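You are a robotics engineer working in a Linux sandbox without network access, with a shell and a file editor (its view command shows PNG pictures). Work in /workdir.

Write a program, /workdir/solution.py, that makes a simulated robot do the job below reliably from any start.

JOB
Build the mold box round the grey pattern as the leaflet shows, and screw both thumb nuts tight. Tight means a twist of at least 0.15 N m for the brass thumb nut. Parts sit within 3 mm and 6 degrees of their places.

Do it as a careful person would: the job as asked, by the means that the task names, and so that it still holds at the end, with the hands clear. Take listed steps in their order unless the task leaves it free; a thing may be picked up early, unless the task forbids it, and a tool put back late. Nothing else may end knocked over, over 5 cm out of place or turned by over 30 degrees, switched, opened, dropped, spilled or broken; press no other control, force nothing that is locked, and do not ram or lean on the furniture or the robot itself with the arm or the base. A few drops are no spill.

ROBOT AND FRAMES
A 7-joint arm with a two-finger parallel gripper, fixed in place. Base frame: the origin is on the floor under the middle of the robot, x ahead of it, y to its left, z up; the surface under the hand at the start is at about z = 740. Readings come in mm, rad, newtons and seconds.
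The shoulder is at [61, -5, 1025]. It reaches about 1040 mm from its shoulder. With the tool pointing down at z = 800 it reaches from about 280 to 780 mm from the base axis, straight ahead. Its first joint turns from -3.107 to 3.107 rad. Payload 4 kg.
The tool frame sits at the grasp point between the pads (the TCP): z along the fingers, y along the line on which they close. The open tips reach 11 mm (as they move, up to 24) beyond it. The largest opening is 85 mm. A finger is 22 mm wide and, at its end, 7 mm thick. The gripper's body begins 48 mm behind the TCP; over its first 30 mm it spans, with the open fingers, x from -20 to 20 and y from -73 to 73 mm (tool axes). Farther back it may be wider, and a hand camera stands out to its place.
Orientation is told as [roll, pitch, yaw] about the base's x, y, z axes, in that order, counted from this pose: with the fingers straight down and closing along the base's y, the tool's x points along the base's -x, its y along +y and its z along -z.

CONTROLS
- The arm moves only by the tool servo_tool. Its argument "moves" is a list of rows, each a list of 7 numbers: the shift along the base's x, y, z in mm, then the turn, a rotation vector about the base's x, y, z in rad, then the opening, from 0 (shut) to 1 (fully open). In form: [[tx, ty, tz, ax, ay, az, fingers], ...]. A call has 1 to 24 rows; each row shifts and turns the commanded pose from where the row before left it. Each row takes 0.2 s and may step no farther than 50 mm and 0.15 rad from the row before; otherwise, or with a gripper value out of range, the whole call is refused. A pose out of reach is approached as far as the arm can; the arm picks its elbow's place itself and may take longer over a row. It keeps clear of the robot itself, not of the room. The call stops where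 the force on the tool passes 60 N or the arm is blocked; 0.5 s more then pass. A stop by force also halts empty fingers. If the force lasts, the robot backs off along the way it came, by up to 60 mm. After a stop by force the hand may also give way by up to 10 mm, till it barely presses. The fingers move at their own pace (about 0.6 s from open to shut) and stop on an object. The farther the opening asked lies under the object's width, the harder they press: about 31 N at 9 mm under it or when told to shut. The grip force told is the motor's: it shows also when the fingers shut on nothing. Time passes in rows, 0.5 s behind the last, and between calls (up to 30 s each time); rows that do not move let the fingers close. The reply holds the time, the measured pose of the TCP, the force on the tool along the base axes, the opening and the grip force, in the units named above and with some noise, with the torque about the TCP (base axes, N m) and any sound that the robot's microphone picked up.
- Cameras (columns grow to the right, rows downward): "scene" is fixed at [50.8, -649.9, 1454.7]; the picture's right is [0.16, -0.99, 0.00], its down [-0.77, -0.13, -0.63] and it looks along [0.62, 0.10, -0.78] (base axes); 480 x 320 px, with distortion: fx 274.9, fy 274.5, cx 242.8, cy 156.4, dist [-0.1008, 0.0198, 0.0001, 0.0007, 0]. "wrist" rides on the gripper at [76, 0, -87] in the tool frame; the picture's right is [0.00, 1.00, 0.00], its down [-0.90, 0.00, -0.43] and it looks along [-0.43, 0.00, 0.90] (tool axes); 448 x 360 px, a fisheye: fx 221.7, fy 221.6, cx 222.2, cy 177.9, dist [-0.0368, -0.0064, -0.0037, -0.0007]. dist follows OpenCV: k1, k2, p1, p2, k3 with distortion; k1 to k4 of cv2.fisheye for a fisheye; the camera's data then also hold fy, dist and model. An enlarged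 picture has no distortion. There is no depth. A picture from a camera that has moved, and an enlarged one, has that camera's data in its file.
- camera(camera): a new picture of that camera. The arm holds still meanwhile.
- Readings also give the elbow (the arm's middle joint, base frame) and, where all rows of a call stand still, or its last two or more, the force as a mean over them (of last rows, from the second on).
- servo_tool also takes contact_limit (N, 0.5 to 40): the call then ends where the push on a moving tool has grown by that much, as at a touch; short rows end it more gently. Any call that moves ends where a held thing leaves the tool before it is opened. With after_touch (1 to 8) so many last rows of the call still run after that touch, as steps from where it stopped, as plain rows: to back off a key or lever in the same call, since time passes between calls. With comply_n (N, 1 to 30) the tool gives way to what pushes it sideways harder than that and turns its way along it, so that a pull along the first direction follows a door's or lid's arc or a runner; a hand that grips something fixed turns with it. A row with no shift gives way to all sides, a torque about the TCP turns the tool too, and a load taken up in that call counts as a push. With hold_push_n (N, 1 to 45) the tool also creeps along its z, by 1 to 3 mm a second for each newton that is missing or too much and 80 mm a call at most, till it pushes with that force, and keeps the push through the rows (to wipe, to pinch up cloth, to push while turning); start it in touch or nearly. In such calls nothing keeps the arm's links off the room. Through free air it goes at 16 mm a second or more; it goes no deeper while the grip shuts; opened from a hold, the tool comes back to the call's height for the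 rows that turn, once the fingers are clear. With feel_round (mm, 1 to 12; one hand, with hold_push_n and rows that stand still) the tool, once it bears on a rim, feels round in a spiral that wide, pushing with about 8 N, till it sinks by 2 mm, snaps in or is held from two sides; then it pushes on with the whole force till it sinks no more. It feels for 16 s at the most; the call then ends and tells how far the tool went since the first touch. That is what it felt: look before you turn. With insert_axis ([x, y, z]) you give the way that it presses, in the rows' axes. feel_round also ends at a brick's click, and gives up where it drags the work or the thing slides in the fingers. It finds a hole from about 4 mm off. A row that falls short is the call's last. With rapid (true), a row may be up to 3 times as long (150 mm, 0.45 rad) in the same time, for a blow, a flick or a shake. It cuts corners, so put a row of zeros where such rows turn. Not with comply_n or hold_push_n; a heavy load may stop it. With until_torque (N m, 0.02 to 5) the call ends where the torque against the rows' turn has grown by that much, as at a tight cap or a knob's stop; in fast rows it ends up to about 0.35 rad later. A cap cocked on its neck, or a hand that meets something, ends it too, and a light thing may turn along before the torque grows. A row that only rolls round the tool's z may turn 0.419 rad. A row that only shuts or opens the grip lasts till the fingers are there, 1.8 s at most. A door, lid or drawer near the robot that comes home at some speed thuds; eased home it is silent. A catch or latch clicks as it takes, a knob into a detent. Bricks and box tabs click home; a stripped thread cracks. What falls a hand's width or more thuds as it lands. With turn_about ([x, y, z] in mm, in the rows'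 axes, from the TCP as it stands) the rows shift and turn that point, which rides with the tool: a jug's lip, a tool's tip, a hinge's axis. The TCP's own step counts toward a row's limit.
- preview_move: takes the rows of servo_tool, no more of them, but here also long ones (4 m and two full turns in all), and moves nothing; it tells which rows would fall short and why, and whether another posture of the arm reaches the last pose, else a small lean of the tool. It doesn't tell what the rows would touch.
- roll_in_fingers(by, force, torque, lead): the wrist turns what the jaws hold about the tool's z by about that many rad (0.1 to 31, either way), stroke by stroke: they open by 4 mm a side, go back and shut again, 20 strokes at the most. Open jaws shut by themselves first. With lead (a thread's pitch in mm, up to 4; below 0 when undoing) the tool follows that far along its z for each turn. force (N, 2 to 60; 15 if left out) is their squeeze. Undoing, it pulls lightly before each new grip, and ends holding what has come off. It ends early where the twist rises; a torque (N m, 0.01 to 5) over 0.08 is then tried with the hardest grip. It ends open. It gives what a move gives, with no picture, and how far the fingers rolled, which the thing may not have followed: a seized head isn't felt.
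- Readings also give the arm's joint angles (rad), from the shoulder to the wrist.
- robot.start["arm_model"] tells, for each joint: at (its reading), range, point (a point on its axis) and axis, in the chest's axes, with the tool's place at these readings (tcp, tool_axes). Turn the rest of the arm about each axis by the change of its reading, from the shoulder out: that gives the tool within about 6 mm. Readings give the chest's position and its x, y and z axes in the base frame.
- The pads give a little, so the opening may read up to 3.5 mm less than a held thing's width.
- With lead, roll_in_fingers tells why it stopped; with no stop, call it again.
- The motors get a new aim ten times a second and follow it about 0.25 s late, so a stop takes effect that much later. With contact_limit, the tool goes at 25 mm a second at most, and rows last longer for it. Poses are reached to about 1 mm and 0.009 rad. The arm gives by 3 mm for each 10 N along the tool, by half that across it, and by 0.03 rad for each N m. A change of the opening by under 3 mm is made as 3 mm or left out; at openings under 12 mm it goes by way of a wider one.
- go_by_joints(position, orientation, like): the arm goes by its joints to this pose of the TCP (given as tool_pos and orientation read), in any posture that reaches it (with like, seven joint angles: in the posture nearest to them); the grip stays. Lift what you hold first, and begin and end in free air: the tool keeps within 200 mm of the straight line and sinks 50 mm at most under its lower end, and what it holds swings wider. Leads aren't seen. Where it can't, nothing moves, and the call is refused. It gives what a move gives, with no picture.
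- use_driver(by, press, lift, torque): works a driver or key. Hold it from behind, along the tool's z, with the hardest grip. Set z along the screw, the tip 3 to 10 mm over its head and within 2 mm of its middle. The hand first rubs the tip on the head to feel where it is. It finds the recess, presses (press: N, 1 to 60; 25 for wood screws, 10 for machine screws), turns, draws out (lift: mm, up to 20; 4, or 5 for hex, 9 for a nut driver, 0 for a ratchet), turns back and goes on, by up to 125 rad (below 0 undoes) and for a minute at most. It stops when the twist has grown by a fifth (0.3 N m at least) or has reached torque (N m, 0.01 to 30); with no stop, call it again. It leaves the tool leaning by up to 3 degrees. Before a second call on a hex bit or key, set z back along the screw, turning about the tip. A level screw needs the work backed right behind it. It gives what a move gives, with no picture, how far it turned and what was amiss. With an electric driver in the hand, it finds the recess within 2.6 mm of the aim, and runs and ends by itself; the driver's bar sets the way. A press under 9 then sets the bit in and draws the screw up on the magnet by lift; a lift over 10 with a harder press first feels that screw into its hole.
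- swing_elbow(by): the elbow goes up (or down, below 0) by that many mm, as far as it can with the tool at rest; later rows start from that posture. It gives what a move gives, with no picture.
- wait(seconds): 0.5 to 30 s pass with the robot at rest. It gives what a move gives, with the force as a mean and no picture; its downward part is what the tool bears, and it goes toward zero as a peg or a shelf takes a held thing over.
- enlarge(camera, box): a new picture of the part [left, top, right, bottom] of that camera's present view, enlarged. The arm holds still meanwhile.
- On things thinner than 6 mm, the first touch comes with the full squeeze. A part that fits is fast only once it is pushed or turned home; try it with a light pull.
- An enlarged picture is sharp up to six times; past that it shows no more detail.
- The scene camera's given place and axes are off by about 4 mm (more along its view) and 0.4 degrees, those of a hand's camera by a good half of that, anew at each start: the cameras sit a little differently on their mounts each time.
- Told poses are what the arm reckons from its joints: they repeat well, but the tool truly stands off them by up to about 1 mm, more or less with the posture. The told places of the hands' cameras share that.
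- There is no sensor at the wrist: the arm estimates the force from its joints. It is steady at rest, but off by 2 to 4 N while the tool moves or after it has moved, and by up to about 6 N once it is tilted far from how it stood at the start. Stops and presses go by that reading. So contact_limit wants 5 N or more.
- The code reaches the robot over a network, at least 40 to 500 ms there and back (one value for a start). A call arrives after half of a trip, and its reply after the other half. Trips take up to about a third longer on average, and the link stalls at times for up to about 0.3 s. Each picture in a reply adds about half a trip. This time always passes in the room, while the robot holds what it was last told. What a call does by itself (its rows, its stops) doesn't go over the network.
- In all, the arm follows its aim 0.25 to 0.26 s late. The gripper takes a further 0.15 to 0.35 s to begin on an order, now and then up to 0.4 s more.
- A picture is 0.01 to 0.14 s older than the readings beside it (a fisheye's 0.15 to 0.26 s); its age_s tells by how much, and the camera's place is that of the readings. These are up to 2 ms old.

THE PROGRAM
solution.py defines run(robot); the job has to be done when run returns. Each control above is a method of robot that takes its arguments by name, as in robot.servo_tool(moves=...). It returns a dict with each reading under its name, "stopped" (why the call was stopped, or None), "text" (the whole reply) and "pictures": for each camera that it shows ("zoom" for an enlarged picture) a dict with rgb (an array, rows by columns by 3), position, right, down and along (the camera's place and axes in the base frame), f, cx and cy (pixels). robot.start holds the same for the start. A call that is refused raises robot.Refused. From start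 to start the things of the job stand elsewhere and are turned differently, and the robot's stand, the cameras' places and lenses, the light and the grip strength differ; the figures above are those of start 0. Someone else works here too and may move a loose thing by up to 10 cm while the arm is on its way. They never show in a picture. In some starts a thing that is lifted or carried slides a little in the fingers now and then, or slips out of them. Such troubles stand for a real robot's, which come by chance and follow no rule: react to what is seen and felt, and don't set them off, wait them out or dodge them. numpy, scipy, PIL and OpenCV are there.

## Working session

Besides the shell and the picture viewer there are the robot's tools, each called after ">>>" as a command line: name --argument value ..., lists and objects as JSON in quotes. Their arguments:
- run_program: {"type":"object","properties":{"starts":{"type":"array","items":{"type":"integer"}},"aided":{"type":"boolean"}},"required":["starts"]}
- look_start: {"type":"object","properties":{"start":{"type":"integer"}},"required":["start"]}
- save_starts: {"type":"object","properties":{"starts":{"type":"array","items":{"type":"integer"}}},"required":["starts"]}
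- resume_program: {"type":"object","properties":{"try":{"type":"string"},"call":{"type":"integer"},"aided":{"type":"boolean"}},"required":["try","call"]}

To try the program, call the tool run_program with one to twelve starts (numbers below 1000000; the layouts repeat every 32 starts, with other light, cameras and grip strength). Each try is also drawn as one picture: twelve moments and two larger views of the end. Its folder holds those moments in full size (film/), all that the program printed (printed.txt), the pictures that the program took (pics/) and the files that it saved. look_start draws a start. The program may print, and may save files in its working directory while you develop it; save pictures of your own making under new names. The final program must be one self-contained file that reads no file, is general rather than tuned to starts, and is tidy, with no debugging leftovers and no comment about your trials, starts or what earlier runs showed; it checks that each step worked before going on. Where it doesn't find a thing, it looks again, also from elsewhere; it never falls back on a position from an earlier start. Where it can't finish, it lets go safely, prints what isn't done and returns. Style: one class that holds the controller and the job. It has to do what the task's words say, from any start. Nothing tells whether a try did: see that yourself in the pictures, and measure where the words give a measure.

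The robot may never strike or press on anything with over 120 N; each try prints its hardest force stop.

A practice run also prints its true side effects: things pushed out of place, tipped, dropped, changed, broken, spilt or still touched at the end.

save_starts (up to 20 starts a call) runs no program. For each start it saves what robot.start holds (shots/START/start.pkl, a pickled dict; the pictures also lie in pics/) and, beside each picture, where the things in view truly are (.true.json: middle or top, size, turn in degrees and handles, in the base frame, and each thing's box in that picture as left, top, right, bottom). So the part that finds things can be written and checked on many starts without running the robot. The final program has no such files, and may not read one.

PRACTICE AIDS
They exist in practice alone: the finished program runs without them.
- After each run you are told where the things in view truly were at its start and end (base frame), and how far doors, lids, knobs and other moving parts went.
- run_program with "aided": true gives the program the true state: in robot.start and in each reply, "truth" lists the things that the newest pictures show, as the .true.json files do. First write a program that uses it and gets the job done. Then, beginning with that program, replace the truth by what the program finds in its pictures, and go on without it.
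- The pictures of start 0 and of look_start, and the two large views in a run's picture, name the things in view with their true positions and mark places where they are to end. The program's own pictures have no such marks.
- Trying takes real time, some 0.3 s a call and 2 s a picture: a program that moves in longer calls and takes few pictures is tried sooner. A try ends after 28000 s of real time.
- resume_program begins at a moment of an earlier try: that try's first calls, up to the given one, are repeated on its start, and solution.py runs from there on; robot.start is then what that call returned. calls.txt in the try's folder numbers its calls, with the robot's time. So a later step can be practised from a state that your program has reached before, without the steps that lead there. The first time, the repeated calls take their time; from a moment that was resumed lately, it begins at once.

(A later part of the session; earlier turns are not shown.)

```bash
cd /workdir && cat parts/20_see.py parts/30_find.py
```

```text
    # ------------------------------------------------------------------ finding shapes in pictures

    def hidden(self, points, source, shape, pose, margin):
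        """Which points a shape, grown by the margin, hides from a source."""
        local = (np.r_[points, [source]] - pose[:3, 3]) @ pose[:3, :3]
        hit = np.zeros(len(points), bool)
        for planes in shape["hulls"]:
            height = local @ planes[:, :3].T + planes[:, 3] - margin
            near, far = height[:-1], height[-1]
            share = near / (near - far + 1e-9)
            enter = np.where(near > 0, np.where(far > 0, 2, share), 0).max(1)
            leave = np.where((far > 0) & (near <= 0), share, 1).min(1)
            hit |= enter < leave
        return hit

    def visible(self, view, shape, pose, others=(), key="edges"):
        """The samples of a shape's edges or skin that a view can show."""
        source = view["eye"][:3, 3]
        samples = shape[key]
        ray = self.unit((source - pose[:3, 3]) @ pose[:3, :3] - samples[:, 0])
        if key == "edges":
            a, b = (samples[:, 2] * ray).sum(1), (samples[:, 3] * ray).sum(1)
            sharp = (samples[:, 2] * samples[:, 3]).sum(1) < SHARP
            samples = samples[np.where(sharp, np.maximum(a, b) > 0.02, a * b < 0)]
        else:
            samples = samples[(samples[:, 1] * ray).sum(1) > 0.25]
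        points = self.carried(pose, samples[:, 0])
        hit = self.hidden(points, source, shape, pose, -0.35)
        for other, place, margin in others:
            hit |= self.hidden(points, source, other, place, margin)
        return samples[~hit]

    def normals(self, view, pose, edges):
        """Where edge samples lie in a view, and the directions across them."""
        pixels = self.project(view, self.carried(pose, edges[:, 0]))
        along = self.unit(self.project(view, self.carried(pose, edges[:, 0] + 0.1 * edges[:, 1])) - pixels)
        return pixels, along[:, ::-1] * [-1, 1]

    @staticmethod
    def tones(view):
        """A view's picture, smoothed, as lightness and two colour differences."""
        if "tones" not in view:
            mix = np.array([[1 / 3, 1 / 3, 1 / 3], [1, -1, 0], [0, 1, -1]], np.float32)
            view["tones"] = cv2.GaussianBlur(view["rgb"].astype(np.float32) @ mix.T, (0, 0), 0.8)
        return view["tones"]

    def seek_edges(self, view, pose, edges, reach):
        """The pictured edge nearest to each sample: its pixel, the direction across it and how clear it is."""
        pixels, across = self.normals(view, pose, edges)
        steps = np.arange(-reach - 2, reach + 2.01, 0.5)
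        line = pixels[:, None] + across[:, None] * steps[:, None]
        left, centre, right = (cv2.remap(self.tones(view), (line + aside * across[:, None, ::-1] * [-1, 1]).astype(np.float32),
                                         None, cv2.INTER_CUBIC, borderMode=cv2.BORDER_REPLICATE) for aside in (-1.5, 0, 1.5))
        profile = (left + centre + right) / 3
        rise = np.linalg.norm(profile[:, 2:] - profile[:, :-2], axis=2)
        askew = (np.linalg.norm(right - left, axis=2)[:, 1:-1] / 3 / (rise + 1))[:, 1:-1]
        slope = rise / (profile[..., :1].mean(1) + 20)
        before, middle, after = slope[:, :-2], slope[:, 1:-1], slope[:, 2:]
        clear = np.clip((middle - np.percentile(slope, 15, axis=1)[:, None] - 0.004) / 0.016, 0, None)
        true = np.exp(-(askew / 0.55) ** 4) * ((middle >= before) & (middle >= after))
        merit = np.sqrt(np.minimum(clear, 6)) * true
        best = (merit * np.exp(-0.7 * (steps[2:-2] / reach) ** 2)).argmax(1)
        a, b, c, clear, true = (m[np.arange(len(edges)), best] for m in (before, middle, after, clear, true))
        offset = steps[2:-2][best] + 0.25 * np.clip((a - c) / np.minimum(a - 2 * b + c, -1e-9), -2, 2)
        inside = ((pixels > 3) & (pixels < np.array(view["rgb"].shape[1::-1]) - 4)).all(1)
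        return pixels + across * offset[:, None], across, np.minimum(clear, 1) * true * inside, inside

    @staticmethod
    def sorted_by_direction(across):
        """Each edge sample's direction, as one of eight, and a weight that lets the rare directions count."""
        bins = np.round(np.arctan2(across[:, 1], across[:, 0]) * 16 / TURN).astype(int) % 8
        weights = (np.bincount(bins)[bins] + 1).astype(np.float32) ** -0.4
        return bins, weights / weights.sum()

    def adjust(self, scenes, slack, reaches):
        """Finds the numbers x, each about within its slack, at which scenes(x) fit their pictures best.

        scenes(x) lists (view, shape, pose, what may hide it). Returns x and each scene's share of edges found."""
        x, slack = np.zeros(len(slack)), np.array(slack, float)
        for reach in reaches:
            samples = [self.visible(*scene) for scene in scenes(x)]
            if min(map(len, samples)) < 8:
                return x, np.zeros(len(samples))
            found = [self.seek_edges(view, pose, edges, reach) for (view, _, pose, _), edges in zip(scenes(x), samples)]

            def misses(y):
                return [((self.project(view, self.carried(pose, edges[:, 0])) - hit[0]) * hit[1]).sum(1)
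                        for (view, _, pose, _), edges, hit in zip(scenes(y), samples, found)]

            trust = np.concatenate([hit[2] for hit in found])
            miss = np.concatenate(misses(x))
            slopes = np.array([np.concatenate(misses(x + step)) - miss for step in np.diag(slack) * 1e-3]).T * 1e3
            change = np.zeros(len(x))
            for spread in np.geomspace(2 * reach, max(0.7, reach / 3), 6):
                weight = 0.5 * trust / (1 + ((miss + slopes @ change) / spread) ** 2) ** 2
                change = -np.linalg.solve((slopes.T * weight) @ slopes + np.eye(len(x)),
                                          (slopes.T * weight) @ miss + x / slack)
            x = x + change * slack
        scores = []
        for (view, _, pose, _), (_, across, trust, inside), miss in zip(scenes(x), found, misses(x)):
            weights = self.sorted_by_direction(across)[1]
            tolerance = max(1.2, 0.4 * self.sharpness(view, pose[:3, 3]))
            scores.append(weights @ (trust * np.exp(-(miss / tolerance) ** 2)) / max(weights @ inside, 0.6))
        return x, np.array(scores)

    @staticmethod
    def sharpness(view, point):
        """Pixels to a mm at a point."""
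        return view["f"] / np.linalg.norm(point - view["eye"][:3, 3])

    def screens(self, view, name, pose):
        """What may hide a thing in a view: the hand, what it holds, and the things round about."""
        hand = self.hand(view["width"])
        screens = [(dict(hulls=hand["hulls"][:-1]), view["tool"], 1.5)]
        if view["held"] and view["held"][0] != name:
            screens.append((self.shapes[view["held"][0]], view["tool"] @ view["held"][1], 2.0))
        for other, place in self.fixed_things() + self.rack_under(name, pose):
            distance = np.linalg.norm((place - pose)[:2, 3])
            if (other != name or distance > 20) and distance < self.shapes[other]["radius"] + self.shapes[name]["radius"] + 40:
                screens.append((self.shapes[other], place, 0.2))
        return screens

    def fit(self, views, name, pose, slack, reach=2.0, axes=None):
        """A thing's pose, refined on views from within reach mm, and how well the worst view bears it out.

        The slack is for shifts along and turns about the axes, which are the thing's own unless given."""
        axes = pose[:3, :3] if axes is None else axes
        screens = [self.screens(view, name, pose) for view in views]

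        def varied(x):
            return self.pose(pose[:3, 3] + axes @ x[:3], self.turn(axes @ x[3:6]) @ pose[:3, :3])

        def scenes(x):
            place = varied(x)
            offsets = x[6:].reshape(-1, 3) if len(views) > 1 else [0]
            return [(view, self.shapes[name], self.shifted(place, offset), screen)
                    for view, offset, screen in zip(views, offsets, screens)]

        reach = np.clip(reach * self.sharpness(views[-1], pose[:3, 3]), 3, 16)
        x, scores = self.adjust(scenes, list(slack) + [0.3] * 3 * len(views) * (len(views) > 1),
                                np.geomspace(reach, 2, 4 + (reach > 8)))
        return varied(x), min(score * min(1.0, 0.2 + 1.2 * self.coloured(*scene)) for scene, score in zip(scenes(x), scores))

    def chroma(self, view):
        """Lightness and the two colour ratios of each pixel, as logarithms, less the camera's colour cast."""
        red, green, blue = np.log(cv2.GaussianBlur(view["rgb"].astype(np.float32), (0, 0), 0.8) + 4).transpose(2, 0, 1)
        return (red + green + blue) / 3, np.dstack([red - green, green - blue]) - self.cast

    def likeness(self, view, colour):
        """How like a colour each pixel is, 0 to 1."""
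        if colour is None:
            return np.ones(view["rgb"].shape[:2])
        if colour not in view:
            light, ratios = self.chroma(view)
            hue = np.array(COLOURS[colour])
            nearest = np.clip(ratios @ hue / (hue @ hue), 0.67, 1.4)[..., None] * hue
            like = np.exp(-((ratios - nearest) ** 2).sum(2) / (0.11 + 0.1 * np.linalg.norm(hue)) ** 2)
            if colour == "black":
                like *= np.clip((4.6 - light) / 0.4, 0, 1)
            elif colour == "wood":
                like *= np.clip((light - cv2.GaussianBlur(light, (0, 0), 20)) / 0.2, 0, 1)
            elif colour == "brass":
                like = np.maximum(like, np.clip((light - 5.25) / 0.15, 0, 0.7))
            view[colour] = like
        return view[colour]

    def coloured(self, view, shape, pose, others):
        """How far a thing's visible skin has the colour that it should."""
        skin = self.carried(pose, self.visible(view, shape, pose, others, "skin")[:, 0])
        likes = self.sampled(view, self.likeness(view, shape["colour"]), skin)
        return likes.mean() if len(likes) else 0.0

    def responses(self, view):
        """For eight directions, how clear an edge lies across it at or next to each pixel, 0 to 1."""
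        tones = self.tones(view)
        detail = (tones - cv2.GaussianBlur(tones, (0, 0), 3)) / (cv2.GaussianBlur(tones[..., :1], (0, 0), 2) + 20)[..., None]
        gx, gy = (cv2.Sobel(detail, -1, *order) / 8 for order in ((1, 0), (0, 1)))
        xx, yy, xy = (cv2.GaussianBlur((a * b).sum(2), (0, 0), 0.8) for a, b in ((gx, gx), (gy, gy), (gx, gy)))
        size, angle = np.hypot(xx - yy, 2 * xy) ** 0.5, np.arctan2(2 * xy, xx - yy)
        size *= (size / (cv2.dilate(size, np.ones((5, 5))) + 1e-6))
        clear = np.clip(size / 0.025 - 0.1, 0, 1) ** 0.6
        return [cv2.dilate(clear * np.clip(4 * np.cos(angle - k * TURN / 8) - 2.6, 0, 1), np.ones((2, 2)))
                for k in range(8)]

    def overhead(self, view, middle, scale, size):
        """A view redrawn as if it looked straight down, with a point in its middle, at so many pixels to a mm."""
        eye = self.pose(view["eye"][:3, 3], np.diag([1.0, -1.0, -1.0]))
        plan = dict(eye=eye, f=scale * (eye[2, 3] - middle[2]), cx=0.0, cy=0.0)
        plan["cx"], plan["cy"] = size // 2 - self.project(plan, middle[None])[0]
        grid = np.indices((size, size)).T.reshape(-1, 2)
        pixels = self.project(view, self.onto(plan, grid, middle[2])).astype(np.float32).reshape(size, size, 2)
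        shrink = np.linalg.norm(pixels[size // 2, size // 2 + 1] - pixels[size // 2, size // 2])
        smooth = cv2.GaussianBlur(view["rgb"], (0, 0), max(0.01, 0.45 * (shrink - 1)))
        plan["rgb"] = cv2.remap(smooth, pixels, None, cv2.INTER_CUBIC, borderMode=cv2.BORDER_REPLICATE)
        plan["seen"] = ((pixels > 2) & (pixels < np.array(smooth.shape[1::-1]) - 3)).all(2)
        return plan

    @staticmethod
    def onto(view, pixels, height):
        """The points at a height that an enlarged picture shows at these pixels."""
        rays = np.c_[(pixels - [view["cx"], view["cy"]]) / view["f"], np.ones(len(pixels))] @ view["eye"][:3, :3].T
        return view["eye"][:3, 3] + rays * (height - view["eye"][2, 3]) / np.minimum(rays[:, 2:], -0.05)

    def ground(self, point):
        """The height of what lies under a point: the board or the bare table."""
        if self.board is None:
            return self.table + BOARD
        x, y, _ = abs((point - self.board[:3, 3]) @ self.board[:3, :3])
        return self.table + BOARD * (x < 380 and y < 165)

    def attitudes(self, name, thorough):
        """The ways in which a thing may lie."""
        folds = self.shapes[name]["folds"]
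        if not folds:
            tilts = {"nut": range(15, 181, 15) if thorough else (25, 50, 75, 95, 180),
                     "cone": range(20, 181, 15) if thorough else (50, 68, 180)}[name]
            return [np.eye(3)] + [self.turn(axis * tilt) for tilt in np.radians(tilts)
                                  for axis in self.ring(max(1, round((26 if thorough else 18) * np.sin(tilt))))]
        count = {2: 48, 4: 10, 6: 8}[folds]
        leans = [np.zeros(3)] + (list(self.ring(8 if thorough else 4) * 0.28) if name == "pattern" else [])
        return [self.turn(lean) @ self.turn(UP * k * TURN / folds / count) for lean in leans for k in range(count)]

    def match(self, view, name, attitudes, middle, within):
        """The poses near a point at which a thing's outline and colour suit a view, with their merits."""
        shape = self.shapes[name]
        scale = min(1.1 * self.sharpness(view, middle), np.clip(36 / shape["radius"], 0.6, 1.7))
        count = int(np.ceil(2 * within / np.clip(2.4 * shape["radius"], 56, 110)))
        span = 2 * int(within * scale / count) + 2
        rim = int(1.6 * shape["radius"] * scale) + 4
        plan = self.overhead(view, middle, scale, count * span + 2 * rim)
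        like = self.likeness(plan, shape["colour"])
        maps = [cv2.GaussianBlur(m, (0, 0), 0.7) for m in self.responses(plan)] + [like]
        windows = np.lib.stride_tricks.sliding_window_view(np.where(plan["seen"], maps, 0.2).astype(np.float32),
                                                           (span, span), axis=(1, 2))
        found = []
        for corner in rim + span * np.indices((count, count)).T.reshape(-1, 2):
            if (like * plan["seen"])[corner[1]:corner[1] + span, corner[0]:corner[0] + span].max() < 0.4:
                continue
            centre = (corner + span // 2)[None]
            here = self.onto(plan, centre, middle[2])[0]
            floors = {self.ground(here + aside) for aside in self.ring(4) * (span / scale / 2 + 20) * (count == 1)}
            ways = [(axes, floor - (shape["corners"] @ axes[2]).min()) for floor in floors for axes in attitudes]
            merits = []
            for axes, height in ways:
                pose = self.pose(self.onto(plan, centre, height)[0], axes)
                edges, skin = self.visible(plan, shape, pose), self.visible(plan, shape, pose, key="skin")
                pixels, across = self.normals(plan, pose, edges[::len(edges) // 120 + 1])
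< truncated lines 249-267 >
...ted to one view, at which a thing may lie near a point, with their merits, the best first."""
        tried, found = [], []
        for _, pose in self.match(view, name, self.attitudes(name, thorough), middle, within):
            if len(tried) == 14:
                break
            if self.vacant(name, pose) and sum(np.linalg.norm(pose[:3, 3] - p) < 12 for p in tried) < 3 + 7 * thorough:
                tried.append(pose[:3, 3])
                found.append(self.fit([view], name, pose, self.slack(name)))
        return sorted(found, key=lambda item: -item[1])

    # ------------------------------------------------------------------ what stands where

    def fixed_things(self):
        """Name and pose of the base, what is built on it, and the racks."""
        if self.base is None:
            return []
        return [("base", self.base)] + [(name, self.base @ seat) for (name, _), seat in self.built.items()] + self.fixtures

    def rack_under(self, name, pose):
        """The rack in which a wall at this pose stands, as a list of one or none."""
        racked = "wall" in name and pose[2, 2] > 0.9 and abs(pose[2, 3] - self.table - BOARD - 22) < 4
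        return [("rack", self.shifted(pose, -UP * 19))] * bool(racked)

    def missing(self, name):
        """The numbers of the seats that still wait for such a part."""
        return [k for k in range(len(PARTS[name]["seats"])) if (name, k) not in self.built]

    def obstacles(self, but=None):
        """Name and pose of all that stands on the table, except the loose part at a pose."""
        things = self.fixed_things()
        for name, poses in self.loose.items():
            count = len(self.missing(name)) - bool(self.held and self.held[0] == name)
            for pose in poses[:count]:
                if but is None or np.linalg.norm((pose - but)[:2, 3]) > 18:
                    things += [(name, pose)] + self.rack_under(name, pose)
        away = self.board[:3, 1] * np.sign(self.board[:3, 1] @ (self.board[:3, 3] - self.shoulder))
        behind = self.pose(self.board[:3, 3] + away * 200, np.c_[np.cross(away, UP), away, UP])
        return things + [("leaflet", behind)]

    def gap(self, shape, pose, things):
        """About how far a shape stands clear of things, up to 15 mm."""
        least = 15.0
        for name, place in things:
            for a, at_a, b, at_b in ((shape, pose, self.shapes[name], place), (self.shapes[name], place, shape, pose)):
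                local = self.carried(np.linalg.inv(at_b) @ at_a, a["edges"][:, 0])
                local = local[((local > b["corners"].min(0) - least) & (local < b["corners"].max(0) + least)).all(1)]
                for planes in b["hulls"] if len(local) else ():
                    least = min(least, (local @ planes[:, :3].T + planes[:, 3]).max(1).min())
        return least

    def vacant(self, name, pose):
        """Whether a loose thing at this pose would not be inside the base or a part that is built in."""
        if name not in PARTS or self.base is None:
            return True
        x, y, _ = abs((pose[:3, 3] - self.base[:3, 3]) @ self.base[:3, :3])
        return x > 92 or y > 68 or pose[2, 3] > self.base[2, 3] + 2 and all(
            np.linalg.norm((pose - place)[:3, 3]) > 10 for _, place in self.fixed_things())

    def near_roll(self, rolls):
        """Of these places of the last joint, the one that is soonest reached."""
        return min(rolls, key=lambda roll: abs(roll - np.pi - self.reply["joint angles"][6]))

    def vivid_spot(self):
        """The place near the hand round which the first pictures show the most small blue and orange things."""
        grid = np.c_[(np.indices((240, 240)).T.reshape(-1, 2) - 120) * 7.0 + self.shoulder[:2],
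                     np.full(240 * 240, self.table + 25)]
        reachable = (abs(np.linalg.norm((grid - self.shoulder)[:, :2], axis=1) - 590) < 150) & (
            np.linalg.norm((grid - self.at[:3, 3])[:, :2], axis=1) < 700)
        votes = 0
        for picture in self.robot.start["pictures"].values():
            view = dict(picture, eye=self.told(picture))
            light, ratios = self.chroma(view)
            ratios = ratios.astype(np.float32)
            odd = (ratios - cv2.GaussianBlur(ratios, (0, 0), 14)) * (light > 4.2)[..., None]
            vivid = np.dstack([odd.sum(2) < -0.45, odd.min(2) > 0.15]).astype(np.float32)
            ahead = self.unit(grid - view["eye"][:3, 3]) @ view["eye"][:3, 2] > 0.4
            pixels = np.where((ahead & reachable)[:, None], self.project(view, grid), -9).astype(np.float32)
            votes = votes + cv2.remap(vivid, pixels.reshape(240, 240, 2), None, cv2.INTER_LINEAR)
        votes = (cv2.GaussianBlur(votes, (0, 0), 26) + 1e-4).prod(2).ravel()
        return grid[(votes * reachable).argmax()]

    def find_base(self, around):
        """Looks for the base from high up: round a place, and then to either side of it."""
        out = self.unit((around - self.shoulder) * [1, 1, 0])
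        for swing in (0, 0, 0.4, -0.4, 0.8, -0.8, 1.2, -1.2):
            point = np.r_[(self.shoulder + self.turn(UP * swing) @ out * 600)[:2], self.table + 25]
            roll = self.near_roll([TURN / 4, TURN * 3 / 4])
            view = self.look_at(point if around is None else around, 300, 420, roll, 0.14)
            found = self.spot(view, "base", point if around is None else around, 270)
            if found and found[0][1] > 0.5:
                pose = found[0][0]
                if self.base is not None and pose[:3, 0] @ self.base[:3, 0] < 0:
                    pose = pose @ self.nudge([0, 0, 0, 0, 0, np.pi])
                heading = np.arctan2(pose[1, 0], pose[0, 0])
                self.base = self.pose([*pose[:2, 3], self.table + BOARD + 16], self.turn(UP * heading))
                return
            around = None
        raise RuntimeError("the base is nowhere to be seen")

    def calibrate(self):
        """Finds the base, how the camera sits on the hand, its colour cast and, by a touch, the table's height."""
        self.find_base(self.vivid_spot() if self.base is None else self.base[:3, 3])
        rolls = np.array([1, 2, 3]) * TURN / 4
        rolls = rolls if self.near_roll(rolls[::2]) < np.pi else rolls[::-1]
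        views = [self.look_at(self.base[:3, 3], 115, 250, roll) for roll in rolls]
        singles = [self.fit([view], "base", self.base, [8, 8, 4, 0.01, 0.01, 0.05], 8)[0] for view in views]
        rough = self.pose(np.mean(singles, 0)[:3, 3], self.base[:3, :3])
        screens = [self.screens(view, "base", rough) for view in views]

        def solve(pose, height_slack):
            def scenes(x):
                return [(dict(view, eye=self.eye(view["tool"], x[6:])), self.shapes["base"], pose @ self.nudge(x[:6]), hide)
                        for view, hide in zip(views, screens)]

            x, scores = self.adjust(scenes, [5, 5, height_slack, 0.002, 0.002, 0.05, 3, 3, 4, 0.005, 0.005, 0.005],
                                    (12, 8, 5, 3, 2, 2))
            if scores.min() < 0.6:
                raise RuntimeError("the pictures of the base do not agree")
            self.base, self.mount = pose @ self.nudge(x[:6]), x[6:]

        solve(rough, 5)
        heading = np.arctan2(self.base[1, 0], self.base[0, 0])
        tools = [self.pose(self.base[:3, 3] + UP * (self.tip(0) + 8), self.turn(UP * (heading + k * np.pi)) @ DOWN)
                 for k in range(2)]
        self.opening = 0.0
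        self.travel(self.within_reach(min(tools, key=lambda tool: abs(self.roll(tool) - np.pi))))
        if not self.feel(-UP * 24, step=1.5):
            raise RuntimeError("the base was not felt")
        height = self.at[2, 3] - self.tip(0) + 4
        self.move(self.within_reach(self.shifted(self.aim, UP * 80)), 40, 0)
        self.opening = 1.0
        solve(self.shifted(self.base, UP * (height - self.base[2, 3])), 0.05)
        self.table = height - 16 - BOARD
        beside = self.carried(self.base, np.concatenate([self.ring(90) * [120, 95, 0] * k for k in (1, 1.1)]) - UP * 16)
        self.cast = self.cast + np.median(np.concatenate([
            self.sampled(view, self.chroma(view)[1], beside) for view in views]), 0) - COLOURS["brown"]

    def sampled(self, view, values, points):
        """A picture's values at those of the points that it shows."""
        pixels = self.project(view, points)
        u, v = pixels[((pixels > 0) & (pixels < np.array(values.shape[1::-1]) - 1)).all(1)].round().astype(int).T
        return values[v, u]

    def find_board(self, views):
        """Fits the board's rectangle to the brown in the views, and then to its edges."""
        cells = (np.indices((260, 260)).T.reshape(-1, 2) - 130) * 5.0
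        grid = np.c_[cells + self.base[:2, 3], np.full(len(cells), self.table + BOARD)]
        brown = 0
        for view in views:
            like = self.likeness(view, "brown") - self.likeness(view, "grey")
            pixels = self.project(view, grid).astype(np.float32).reshape(260, 260, 2)
            brown = brown + cv2.remap(like.astype(np.float32), pixels, None, cv2.INTER_LINEAR)
        ways = []
        for degrees in range(180):
            turned = cv2.warpAffine(np.clip(brown, -0.3, 0.3), cv2.getRotationMatrix2D((130, 130), degrees, 1), (260, 260))
            sums = cv2.blur(turned, (153, 67), borderType=cv2.BORDER_CONSTANT)
            ways.append((sums.max(), degrees, sums.argmax()))
        _, degrees, cell = max(ways)
        axes = self.turn(UP * np.radians(degrees))
        rough = self.pose(np.r_[self.base[:2, 3], self.table + BOARD] + axes[:, :2] @ cells[cell], axes)
        x, _ = self.adjust(lambda x: [(view, self.shapes["board"], rough @ self.nudge([*x[:2], 0, 0, 0, x[2]]), ())
                                      for view in views], [10, 10, 0.03], (16, 12, 8, 4, 2))
        self.board = rough @ self.nudge([*x[:2], 0, 0, 0, x[2]])

    def survey(self, names, shift=0.0):
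        """Looks over the whole working area and lists where these parts seem to lie."""
        middle = self.base[:3, 3] if self.board is None else self.board[:3, 3]
        out = self.unit((middle - self.shoulder) * [1, 1, 0])
        roll = self.near_roll([TURN / 4, TURN * 3 / 4]) + shift
        points = [np.r_[middle[:2], self.table + 12] + out * (x - 30 * (self.board is not None)) + np.cross(UP, out) * y
                  for x, y in ((-170, -240), (-170, 0), (-170, 240), (70, 240), (70, 0), (70, -240))]
        views = [self.look_at(point, 180, 370, roll, 0.14) for point in points]
        first = self.board is None
        if first:
            self.find_board(views)
        for name in names:
            self.loose[name] = self.distinct(name, [item for view, point in zip(views, points)
                                                    for item in self.spot(view, name, point, 200)])
        if first:
            holders = [item for view, point in zip(views, points) for item in self.spot(view, "holder", point, 200)]
            self.fixtures += [("holder", pose) for pose in self.distinct("holder", holders)[:1]]

    def distinct(self, name, found):
        """The likely ones of the fitted poses, the best first, each thing only once."""
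        kept = []
        for pose, merit in sorted(found, key=lambda item: -item[1]):
            if merit > 0.35 and len(kept) < 5 and self.gap(self.shapes[name], pose, [(name, other) for other in kept]) > (
                    14 if "wall" in name else -2) and all(np.linalg.norm((pose - other)[:2, 3]) > 20 for other in kept):
                kept.append(pose)
        return kept

    def close_look(self, name, pose, other_than=None):
        """A picture of a part from nearby and from the side."""
        rolls = np.arange(0.8, TURN - 0.7, 0.2)
        sideways = [self.upright(pose[:3, 3], roll)[:3, 0] for roll in rolls]
        good = [roll for roll, side in zip(rolls, sideways) if ("wall" not in name or abs(side @ pose[:3, 0]) < 0.5)
                and (other_than is None or side @ other_than["tool"][:3, 0] < 0.2)]
        return self.look_at(pose[:3, 3], self.shapes[name]["radius"] + 42, 215, self.near_roll(good or rolls), 0.42)

    def best_fit(self, views, name, seeds):
        return max((self.fit(views, name, seed, self.slack(name), 3) for seed in seeds), key=lambda item: item[1])

    def examine(self, name, guess):
        """The pose of the part that lies about at the guess, from two close pictures, and those; or None."""
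        views = [self.close_look(name, guess)]
        seeds = self.spot(views[0], name, guess[:3, 3], 27, True)[:4]
        if not seeds or seeds[0][1] < 0.35:
            return None
        views.append(self.close_look(name, seeds[0][0], views[0]))
        seeds += self.spot(views[1], name, seeds[0][0][:3, 3], 27, True)[:4]
        pose, merit = self.best_fit(views, name, [seed for seed, _ in seeds])
        return (pose, views) if merit > 0.5 else None

    def find(self, name):
        """The pose of a loose part of this kind, and the pictures that show it."""
        for shift in (None, 0.0, 0.7, -0.7):
            if shift is not None:
                self.survey([other for other in PARTS if self.missing(other)], shift)
            for looks in range(5):
                if not self.loose[name]:
                    break
                guess = self.loose[name].pop(0)
                seen = self.examine(name, guess)
                if seen:
                    self.note(name, seen[0])
                    return seen
                if looks == 0:
                    middle = np.r_[guess[:2, 3], self.table + 12]
                    view = self.look_at(middle, 150 + self.shapes[name]["radius"], 340, self.near_roll([2, 4.3]), 0.14)
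                    self.loose[name][:0] = self.distinct(name, self.spot(view, name, middle, 140))[:2]
        raise RuntimeError(f"the {name} is nowhere to be seen")

    def note(self, name, pose):
        """Notes that a part lies at a pose, and so nothing else does."""
        for other, poses in self.loose.items():
            poses[:] = [place for place in poses if np.linalg.norm((place - pose)[:2, 3]) > 22]
        self.loose[name].insert(0, pose)

    def along_its_number(self, pose, views):
        """The pattern's pose, turned by sixths so that its x runs along the number on it."""
        cells = (np.indices((100, 100)).T.reshape(-1, 2) - 49.5) * 0.42
        spread = 0
        for view in views:
            pixels = self.project(view, self.carried(pose, np.c_[cells, np.full(len(cells), 8.5)]))
            face = cv2.remap(self.tones(view)[..., 0], pixels.astype(np.float32).reshape(100, 100, 2), None, cv2.INTER_LINEAR)
            relief = abs(face - cv2.GaussianBlur(face, (0, 0), 2)).ravel() * (np.hypot(*cells.T) < 20)
            spread = spread + (relief > np.percentile(relief, 94)) @ (cells @ self.ring(6)[:3, :2].T) ** 2
        return pose @ self.nudge([0, 0, 0, 0, 0, spread.argmax() * TURN / 6])
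```

```bash
cd /workdir && cat parts/40_grip.py parts/50_job.py
```

```text
    # ------------------------------------------------------------------ planning grips

    def seat(self, name, number):
        """A part's place in the base's frame."""
        *point, heading = PARTS[name]["seats"][number]
        return self.pose(point, self.turn(UP * heading))

    def posture_cost(self, tool):
        """How awkward a tool pose is for the arm; infinite where it cannot be had."""
        lean = np.arccos(np.clip(-tool[2, 2], -1, 1))
        off = abs(self.roll(tool) - np.pi)
        wrist = np.linalg.norm((tool[:3, 3] - self.hand_length * tool[:3, 2] - self.shoulder)[:2])
        if lean > 1.0 or self.stretch(tool) > -4.5 or off > (2.7 if lean < 0.3 else 1.9) or wrist < 230:
            return np.inf
        return 0.5 * lean + 0.02 * off ** 2 + 0.01 * max(0, self.stretch(tool) + 30) * min(lean, 0.3) + 0.003 * max(0, 330 - wrist)

    def crowding(self, tool, width, things, floor, rises=(0,)):
        """What it costs to have the hand this near to things; infinite where it would touch one or the floor."""
        hand = self.hand(width)
        if self.carried(tool, hand["corners"])[:, 2].min() < floor + 0.5:
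            return np.inf
        gap = min(self.gap(hand, self.shifted(tool, UP * rise), things) for rise in rises)
        return np.inf if gap < 1.0 else 0.06 * max(0, 5 - gap)

    def placing(self, name, grip):
        """The cost, number and pose on the base of the best free seat for a part that is held like this."""
        folds = self.shapes[name]["folds"] or 24
        ways = []
        for number, k in product(self.missing(name), range(folds)):
            seat = self.seat(name, number) @ self.nudge([0, 0, 0, 0, 0, k * TURN / folds])
            tool = self.base @ seat @ np.linalg.inv(grip)
            cost = max(self.posture_cost(tool), self.posture_cost(self.shifted(tool, UP * (PARTS[name]["entry"] + 4))))
            ways.append((cost + 0.5 * (name == "pattern" and k % 3 > 0), number, seat, tool))
        best = (np.inf, None, None)
        for cost, number, seat, tool in sorted(ways, key=lambda way: way[0]):
            if cost >= best[0]:
                break
            cost += self.crowding(tool, PARTS[name]["width"] + 8, self.fixed_things(), self.table + BOARD, (0, 20))
            best = min(best, (cost, number, seat), key=lambda way: way[0])
        return best

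    def grips(self, name, pose):
        """Ways to take a part as it lies: cost, tool pose, and whether it has to be set down and taken anew."""
        part, folds = PARTS[name], self.shapes[name]["folds"]
        slants = [0] if folds or pose[2, 2] > 0.995 else np.arange(-18, 19) * 0.157
        asides = {"bar": (0, 18, -18, 36, -36), "blue wall": (0, 12, -12), "orange wall": (0,), "pattern": (0,)}.get(
            name, (0, 4, -4) if len(slants) > 1 else (0,))
        for k, slant in product(range(folds or 24), slants):
            axes = pose[:3, :3] @ self.turn(UP * k * TURN / (folds or 24)) @ self.turn([0, slant, 0]) @ DOWN
            if axes[2, 2] > -0.5:
                continue
            for aside in asides:
                waist = self.pose(self.carried(pose, UP * part["waist"]) + axes[:, 0] * aside, axes)
                back = np.array([0, 0, self.tip(part["width"])])
                for angle in np.arange(0, 0.36 if folds else 0.001, 0.005):
                    leaning = self.turn(self.unit(np.cross(waist[:3, 3] - self.shoulder, UP)) * angle) @ axes
                    if self.stretch(self.pose(waist[:3, 3] - leaning @ back, leaning)) < (-14 if angle < 0.03 else -8):
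                        break
                anew = abs(slant) > 0.72 or angle > 0.13
                for rank, depth in enumerate(part["depths"]):
                    tool = self.pose(waist[:3, 3] + leaning @ (UP * depth - back), leaning)
                    yield (self.posture_cost(tool) + 0.8 * abs(slant) + 2 * angle + 0.08 * rank + 0.01 * abs(aside) + 3 * anew
                           + 0.01 * abs(self.roll(tool) - np.pi - self.reply["joint angles"][6]), tool, anew)

    def plan_grip(self, name, pose):
        """The best tool pose and opening to take a part with, and whether it has to be set down and taken anew."""
        things = self.obstacles(pose) + self.rack_under(name, pose)
        floor = self.table + BOARD
        if self.carried(pose, self.shapes[name]["corners"])[:, 2].min() < floor - 3:
            floor, things = self.table, things + [("board", self.board)]
        floor = np.clip(self.carried(pose, self.shapes[name]["corners"])[:, 2].min(), floor - 0.7, floor + 0.7)
        best = (np.inf, None)
        for cost, tool, anew in sorted(self.grips(name, pose), key=lambda way: way[0]):
            if cost >= best[0]:
                break
            crowd, opening = min((self.crowding(tool, PARTS[name]["width"] + room, things, floor) + extra,
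                                  PARTS[name]["width"] + room) for room, extra in ((13, 0), (7, 0.1)))
            if cost + crowd < best[0] and (tool[2, 2] < -0.94 or self.within_the_arms_means(tool)):
                if not anew:
                    later = self.placing(name, np.linalg.inv(tool) @ pose)[0]
                    cost, anew = cost + min(0.5 * later, 3), later == np.inf
                best = min(best, (cost + crowd, (tool, opening, anew)), key=lambda way: way[0])
        if best[1] is None:
            raise RuntimeError(f"there is no room to grip the {name}")
        return best[1]

    def within_the_arms_means(self, tool):
        """Whether the robot itself holds that it can get to a pose."""
        path = self.route(self.aim, tool, self.table + CARRY)
        path = [self.aim] + path[::-(len(path) // 22 + 1)][::-1]
        return self.robot.preview_move(moves=self.rows(path))["every row is in reach"]

    # ------------------------------------------------------------------ picking up and setting down

    def check_held(self):
        """Raises if the part is no longer between the fingers."""
        if self.held and ("left the tool" in (self.reply["stopped"] or "")
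                          or self.width < PARTS[self.held[0]]["width"] * 0.9 - 1.5):
            name, grip = self.held
            self.held = None
            place = self.at @ grip
            self.loose[name].insert(0, self.shifted(place, UP * (self.table + 20 - place[2, 3])))
            raise RuntimeError(f"the {name} slipped out of the fingers")

    def backed(self, tool, distance):
        """A tool pose drawn back along its fingers."""
        return self.within_reach(self.shifted(tool, -tool[:3, 2] * distance), 4)

    def pick(self, name, pose, views):
        """Takes a part and lifts it a little. Tells whether it has to be set down and taken anew."""
        tool, opening, anew = self.plan_grip(name, pose)
        self.opening = opening / 85
        above = self.backed(tool, 42)
        self.travel(self.backed(tool, 42 if tool[2, 2] < -0.9 else 75))
        view = self.picture(self.carried(pose, self.shapes[name]["corners"]), 22)
        if self.fit([view], name, pose, [1, 1, 0.7, 0.02, 0.02, 0.02])[1] < 0.4:
            raise RuntimeError(f"the {name} is no longer where it was")
        shift = (self.fit(views + [view], name, pose, self.slack(name))[0] - pose)[:3, 3] * [1, 1, 0]
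        pose, tool = self.shifted(pose, shift), self.shifted(tool, shift)
        self.move(self.shifted(above, shift), rest=0)
        touched = not self.follow(self.line(self.backed(tool, 8), 5) + self.line(tool, 2, start=self.backed(tool, 8)),
                                  contact_limit=8)
        if touched:
            if np.linalg.norm((self.at - tool)[:3, 3]) > 2.5:
                raise RuntimeError(f"the fingers met something on their way to the {name}")
            self.move(self.shifted(self.aim, UP * 1.2))
        self.fingers(0)
        if abs(self.width - PARTS[name]["width"]) > 1.5 + 0.07 * PARTS[name]["width"]:
            raise RuntimeError(f"the fingers did not close on the {name}")
        grip = np.linalg.inv(self.at) @ pose
        grip[1, 3] -= self.carried(grip, UP * PARTS[name]["waist"])[1]
        self.held = (name, grip)
        self.loose[name].pop(0)
        self.fixtures += self.rack_under(name, pose)
        self.move(self.within_reach(self.shifted(self.aim, UP * (2.5 if anew else 12)), 3), 3, 0)
        return anew

    def let_go(self):
        """Opens the fingers a little and draws them back."""
        name, grip = self.held
        self.held = None
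        self.fingers(max(self.width, PARTS[name]["width"]) + 9)
        self.move(self.backed(self.aim, 22), 8, 0)

    def resting_places(self, name, grip):
        """Poses on the table or board at which a held part may be set down, the best first."""
        shape, now = self.shapes[name], self.at @ grip
        if shape["folds"]:
            ways = [(abs(k) * 0.1, self.turn(UP * k * 0.3) @ self.turn(UP * np.arctan2(now[1, 0], now[0, 0])))
                    for k in range(-5, 6)]
        else:
            lying = {"nut": 1.57, "cone": 1.14}[name]
            heading = np.arctan2(grip[1, 1], grip[1, 0])
            ways = [(cost, self.turn(UP * k * TURN / 8) @ self.turn([tilt, 0, 0]) @ self.turn(UP * -heading))
                    for cost, size in ((0, 0), (0.5, 0.35), (4, lying)) for tilt in {size, -size} for k in range(8)
                    if size != 0.35 or name == "nut"]
        spots = now[:3, 3] + np.c_[np.indices((25, 25)).T.reshape(-1, 2) - 12, np.zeros(625)] * 18
        places = []
        for spot, (cost, axes) in product(spots, ways):
            radius = np.linalg.norm((spot - self.shoulder)[:2])
            x, y, _ = abs((spot - self.board[:3, 3]) @ self.board[:3, :3])
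            if 430 < radius < 725 and x < 330 and y < 290:
                height = self.ground(spot) - (shape["corners"] @ axes[2]).min()
                places.append((cost + np.linalg.norm((spot - now[:3, 3])[:2]) / 100, self.pose([*spot[:2], height], axes)))
        return [place for _, place in sorted(places, key=lambda item: item[0])]

    def set_down(self):
        """Sets the held part down on a free spot from which it can be taken well."""
        name, grip = self.held
        shape, things = self.shapes[name], self.obstacles()
        for place in self.resting_places(name, grip):
            tool = place @ np.linalg.inv(grip)
            floor = self.ground(place[:3, 3])
            even = all(self.ground(point) == floor for point in place[:3, 3] + self.ring(8) * min(shape["radius"], 30))
            if (even and self.posture_cost(tool) < np.inf and self.gap(shape, place, things) > 14
                    and self.crowding(self.shifted(tool, UP * 2), PARTS[name]["width"] + 13, things, floor) == 0
                    and min(way[0] for way in self.grips(name, place)) < (3 if name == "bar" else 5)
                    and (tool[2, 2] < -0.94 or self.within_the_arms_means(tool))):
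                break
        else:
            raise RuntimeError(f"there is no room to set the {name} down")
        low = self.line(self.shifted(tool, UP * 3), 6, 0.04)
        if abs(low[0][2, 3] - low[-1][2, 3]) < 2 and self.apart(low[0], low[-1])[1] < 0.02 and all(
                min(self.gap(shape, step @ grip, things), self.gap(self.hand(self.width), step, things)) > 4 for step in low):
            self.move(low[-1], 6, 0)
        else:
            self.travel(self.within_reach(self.shifted(tool, UP * 10), 3))
        self.feel(UP * (tool[2, 3] - 4 - self.aim[2, 3]), 5.5, 1.5)
        self.check_held()
        self.note(name, place)
        self.let_go()

    # ------------------------------------------------------------------ putting a part in

    def refit_base(self, view):
        """Corrects the base's pose from a view. Tells whether it was about where it was thought to be."""
        pose, merit = max((self.fit([view], "base", self.base, [2, 2, 0.15, 0.001, 0.001, 0.02], reach) for reach in (1, 5)),
                          key=lambda item: item[1])
        if merit > 0.5:
            self.base = self.pose([*pose[:2, 3], self.base[2, 3]], self.turn(UP * np.arctan2(pose[1, 0], pose[0, 0])))
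        return merit > 0.5

    def refit_grip(self, view):
        """Measures how the part sits in the fingers, in which it may have slid or turned."""
        name, grip = self.held
        pivot = self.pose([0, 0, self.tip(self.width) - 6])
        fits = []
        for x, z, pitch in product((0, 3, -3, 7, -7), (0, 3, 7), (0, 0.07, -0.07, 0.17, -0.17)):
            seed = view["tool"] @ pivot @ self.nudge([x, 0, z, 0, pitch, 0]) @ np.linalg.inv(pivot) @ grip
            pose, merit = self.fit([view], name, seed, [2, 0.5, 0.8, 0.03, 0.03, 0.01], 1.5, view["tool"][:3, :3])
            gap, angle = self.apart(pose, view["tool"] @ grip)
            fits.append((merit - 0.006 * gap - 0.3 * angle, pose))
        merit, pose = max(fits, key=lambda item: item[0])
        if merit < 0.35:
            raise RuntimeError(f"the {name} is not seen to sit in the fingers as it should")
        self.held = (name, np.linalg.inv(view["tool"]) @ pose)

    def size_up(self):
        """Measures the held part and the base under it in one picture. Tells whether the base was there."""
        name, grip = self.held
        view = self.picture(np.r_[self.carried(self.at @ grip, self.shapes[name]["corners"]),
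                                  self.carried(self.base, self.shapes["base"]["corners"][4:8])], 5)
        self.refit_grip(self.picture(self.carried(self.at @ grip, self.shapes[name]["corners"]), 25))
        view["held"] = self.held
        return self.refit_base(view)

    def lower(self, goal):
        """Lowers the held part by feel, feeling round where it stands on a rim. Tells whether it went home."""
        for feeling_round in (False, True, True):
            if feeling_round:
                self.take(self.robot.servo_tool(moves=self.rows([self.aim] * 3), hold_push_n=10, feel_round=3,
                                                insert_axis=[0, 0, -1]))
                self.aim = self.at
                self.check_held()
            before = self.at[2, 3]
            self.feel(UP * min(goal[2, 3] - 5 - self.aim[2, 3], -3), 8)
            self.check_held()
            if self.at[2, 3] - goal[2, 3] < 1.5:
                return True
        return False

    def insert(self):
        """Carries the held part to the base and puts it into a free seat. Returns the seat's number."""
        name = self.held[0]
        for _ in range(4):
            cost, number, seat = self.placing(name, self.held[1])
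            if cost == np.inf:
                raise RuntimeError(f"the {name} cannot be put in as it is held")

            def goal(rise=0.0):
                return self.shifted(self.base @ seat @ np.linalg.inv(self.held[1]), UP * rise)

            self.travel(self.within_reach(goal(self.table + CARRY - goal()[2, 3]), 5))
            if not self.size_up():
                self.find_base(self.base[:3, 3])
                continue
            self.travel(goal(PARTS[name]["entry"] + 6))
            if not self.size_up():
                continue
            self.align(goal(PARTS[name]["entry"] + 3))
            if self.lower(goal()):
                return number
            self.move(self.shifted(self.at, UP * (goal(PARTS[name]["entry"] + 8)[2, 3] - self.at[2, 3])), 4, 0)
        raise RuntimeError(f"the {name} does not go in")

    # ------------------------------------------------------------------ the job

    def inspect(self, name, number):
        """Looks from two sides at the part in a seat. Returns its pose, or None, and the pictures."""
        seat = self.built.get((name, number), self.seat(name, number))
        views = [self.close_look(name, self.base @ seat)]
        views.append(self.close_look(name, self.base @ seat, views[0]))
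        if not any([self.refit_base(view) for view in views]):
            self.find_base(self.base[:3, 3])
            return None, views
        changes = [[0] * 6, [0, 0, 4, 0, 0, 0], [0, 0, -4, 0, 0, 0], [0, 0, 2, 0, 0.04, 0], [0, 0, 2, 0, -0.04, 0],
                   [0, 0, 0, 0.1, 0, 0], [0, 0, 0, -0.1, 0, 0]]
        pose, merit = max((self.fit(views, name, self.base @ seat @ self.nudge(change), [2, 2, 2, 0.06, 0.06, 0.03])
                           for change in changes), key=lambda item: item[1])
        return (pose if merit > 0.45 else None), views

    def seated(self, name, number, pose):
        """Whether a part at this pose sits properly in a seat."""
        off = np.linalg.inv(self.base @ self.seat(name, number)) @ pose
        rises = (self.carried(off, self.shapes[name]["corners"]) - self.shapes[name]["corners"])[:, 2]
        folds = self.shapes[name]["folds"]
        twist = abs(np.sin(folds / 2 * np.arctan2(off[1, 0], off[0, 0])) * 2 / max(folds, 1))
        return (np.linalg.norm(off[:2, 3]) < 2.2 and rises.max() < 2.4 and rises.min() > -3 - THREAD * (name == "nut")
                and off[2, 2] > np.cos(0.08) and twist < 0.08)

    def build_in(self, name):
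        """Fetches one part, puts it in, and checks that it sits."""
        pose, views = self.find(name)
        if name == "pattern":
            pose = self.along_its_number(pose, views)
        if self.pick(name, pose, views):
            self.set_down()
            return
        number = self.insert()
        self.let_go()
        pose, views = self.inspect(name, number)
        if pose is None or not self.seated(name, number, pose):
            self.loose[name].insert(0, self.base @ self.seat(name, number) if pose is None else pose)
            raise RuntimeError(f"the {name} does not sit in its place")
        self.built[name, number] = np.linalg.inv(self.base) @ pose

    def tighten(self, number):
        """Screws a nut that sits on its stud down on the bar."""
        height = self.built["nut", number][2, 3] + PARTS["nut"]["waist"] - 5 + self.tip(28)

        def goal(rise=0.0):
            stud = self.carried(self.base, np.r_[self.seat("nut", number)[:2, 3], height + rise])
            return self.upright(stud, 4.45)

        self.opening = 38 / 85
        self.travel(goal(30))
        if not self.refit_base(self.picture(self.carried(self.base, self.shapes["base"]["corners"][4:8]), 5)):
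            self.find_base(self.base[:3, 3])
            raise RuntimeError("the base is no longer where it was")
        self.align(goal(16))
        if self.feel(-UP * 16, 8):
            raise RuntimeError("the fingers met something on their way to the nut")
        for _ in range(6):
            self.take(self.robot.roll_in_fingers(by=31, force=15, torque=TWIST, lead=1))
            self.aim, self.opening = self.at, self.width / 85
            if "twist" in self.reply["text"]:
                break
        self.move(self.backed(self.aim, 25), 8, 0)
        pose, _ = self.inspect("nut", number)
        if pose is None:
            raise RuntimeError("the nut is not on its stud")
        self.built["nut", number] = np.linalg.inv(self.base) @ pose
        self.tight.add(number)

    def recover(self):
        """Frees the hand after something went wrong: what it holds is set down."""
        self.aim = self.at
        if self.held:
            self.set_down()
        else:
            self.fingers(max(self.width + 9, 20))
            self.follow(self.line(self.backed(self.aim, 30), 10))

    def keep_trying(self, step, done, tries):
        """Runs a step until it is done, recovering from what goes wrong."""
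        for _ in range(tries):
            if done():
                return
            try:
                step()
            except RuntimeError as trouble:
                print(f"{trouble}; trying again")
                self.recover()
        if not done():
            raise RuntimeError("too much went wrong")

    def run(self):
        self.keep_trying(self.calibrate, lambda: self.cast.any(), 3)
        self.keep_trying(lambda: self.survey(PARTS), lambda: self.board is not None, 3)
        for name in PARTS:
            self.keep_trying(lambda: self.build_in(name), lambda: not self.missing(name), 9)
            if name == "nut":
                for number in range(2):
                    self.keep_trying(lambda: self.tighten(number), lambda: number in self.tight, 4)
        self.travel(self.upright(self.base[:3, 3] + UP * 200, np.pi))


def run(robot):
    MoldBoxBuilder(robot).run()
```

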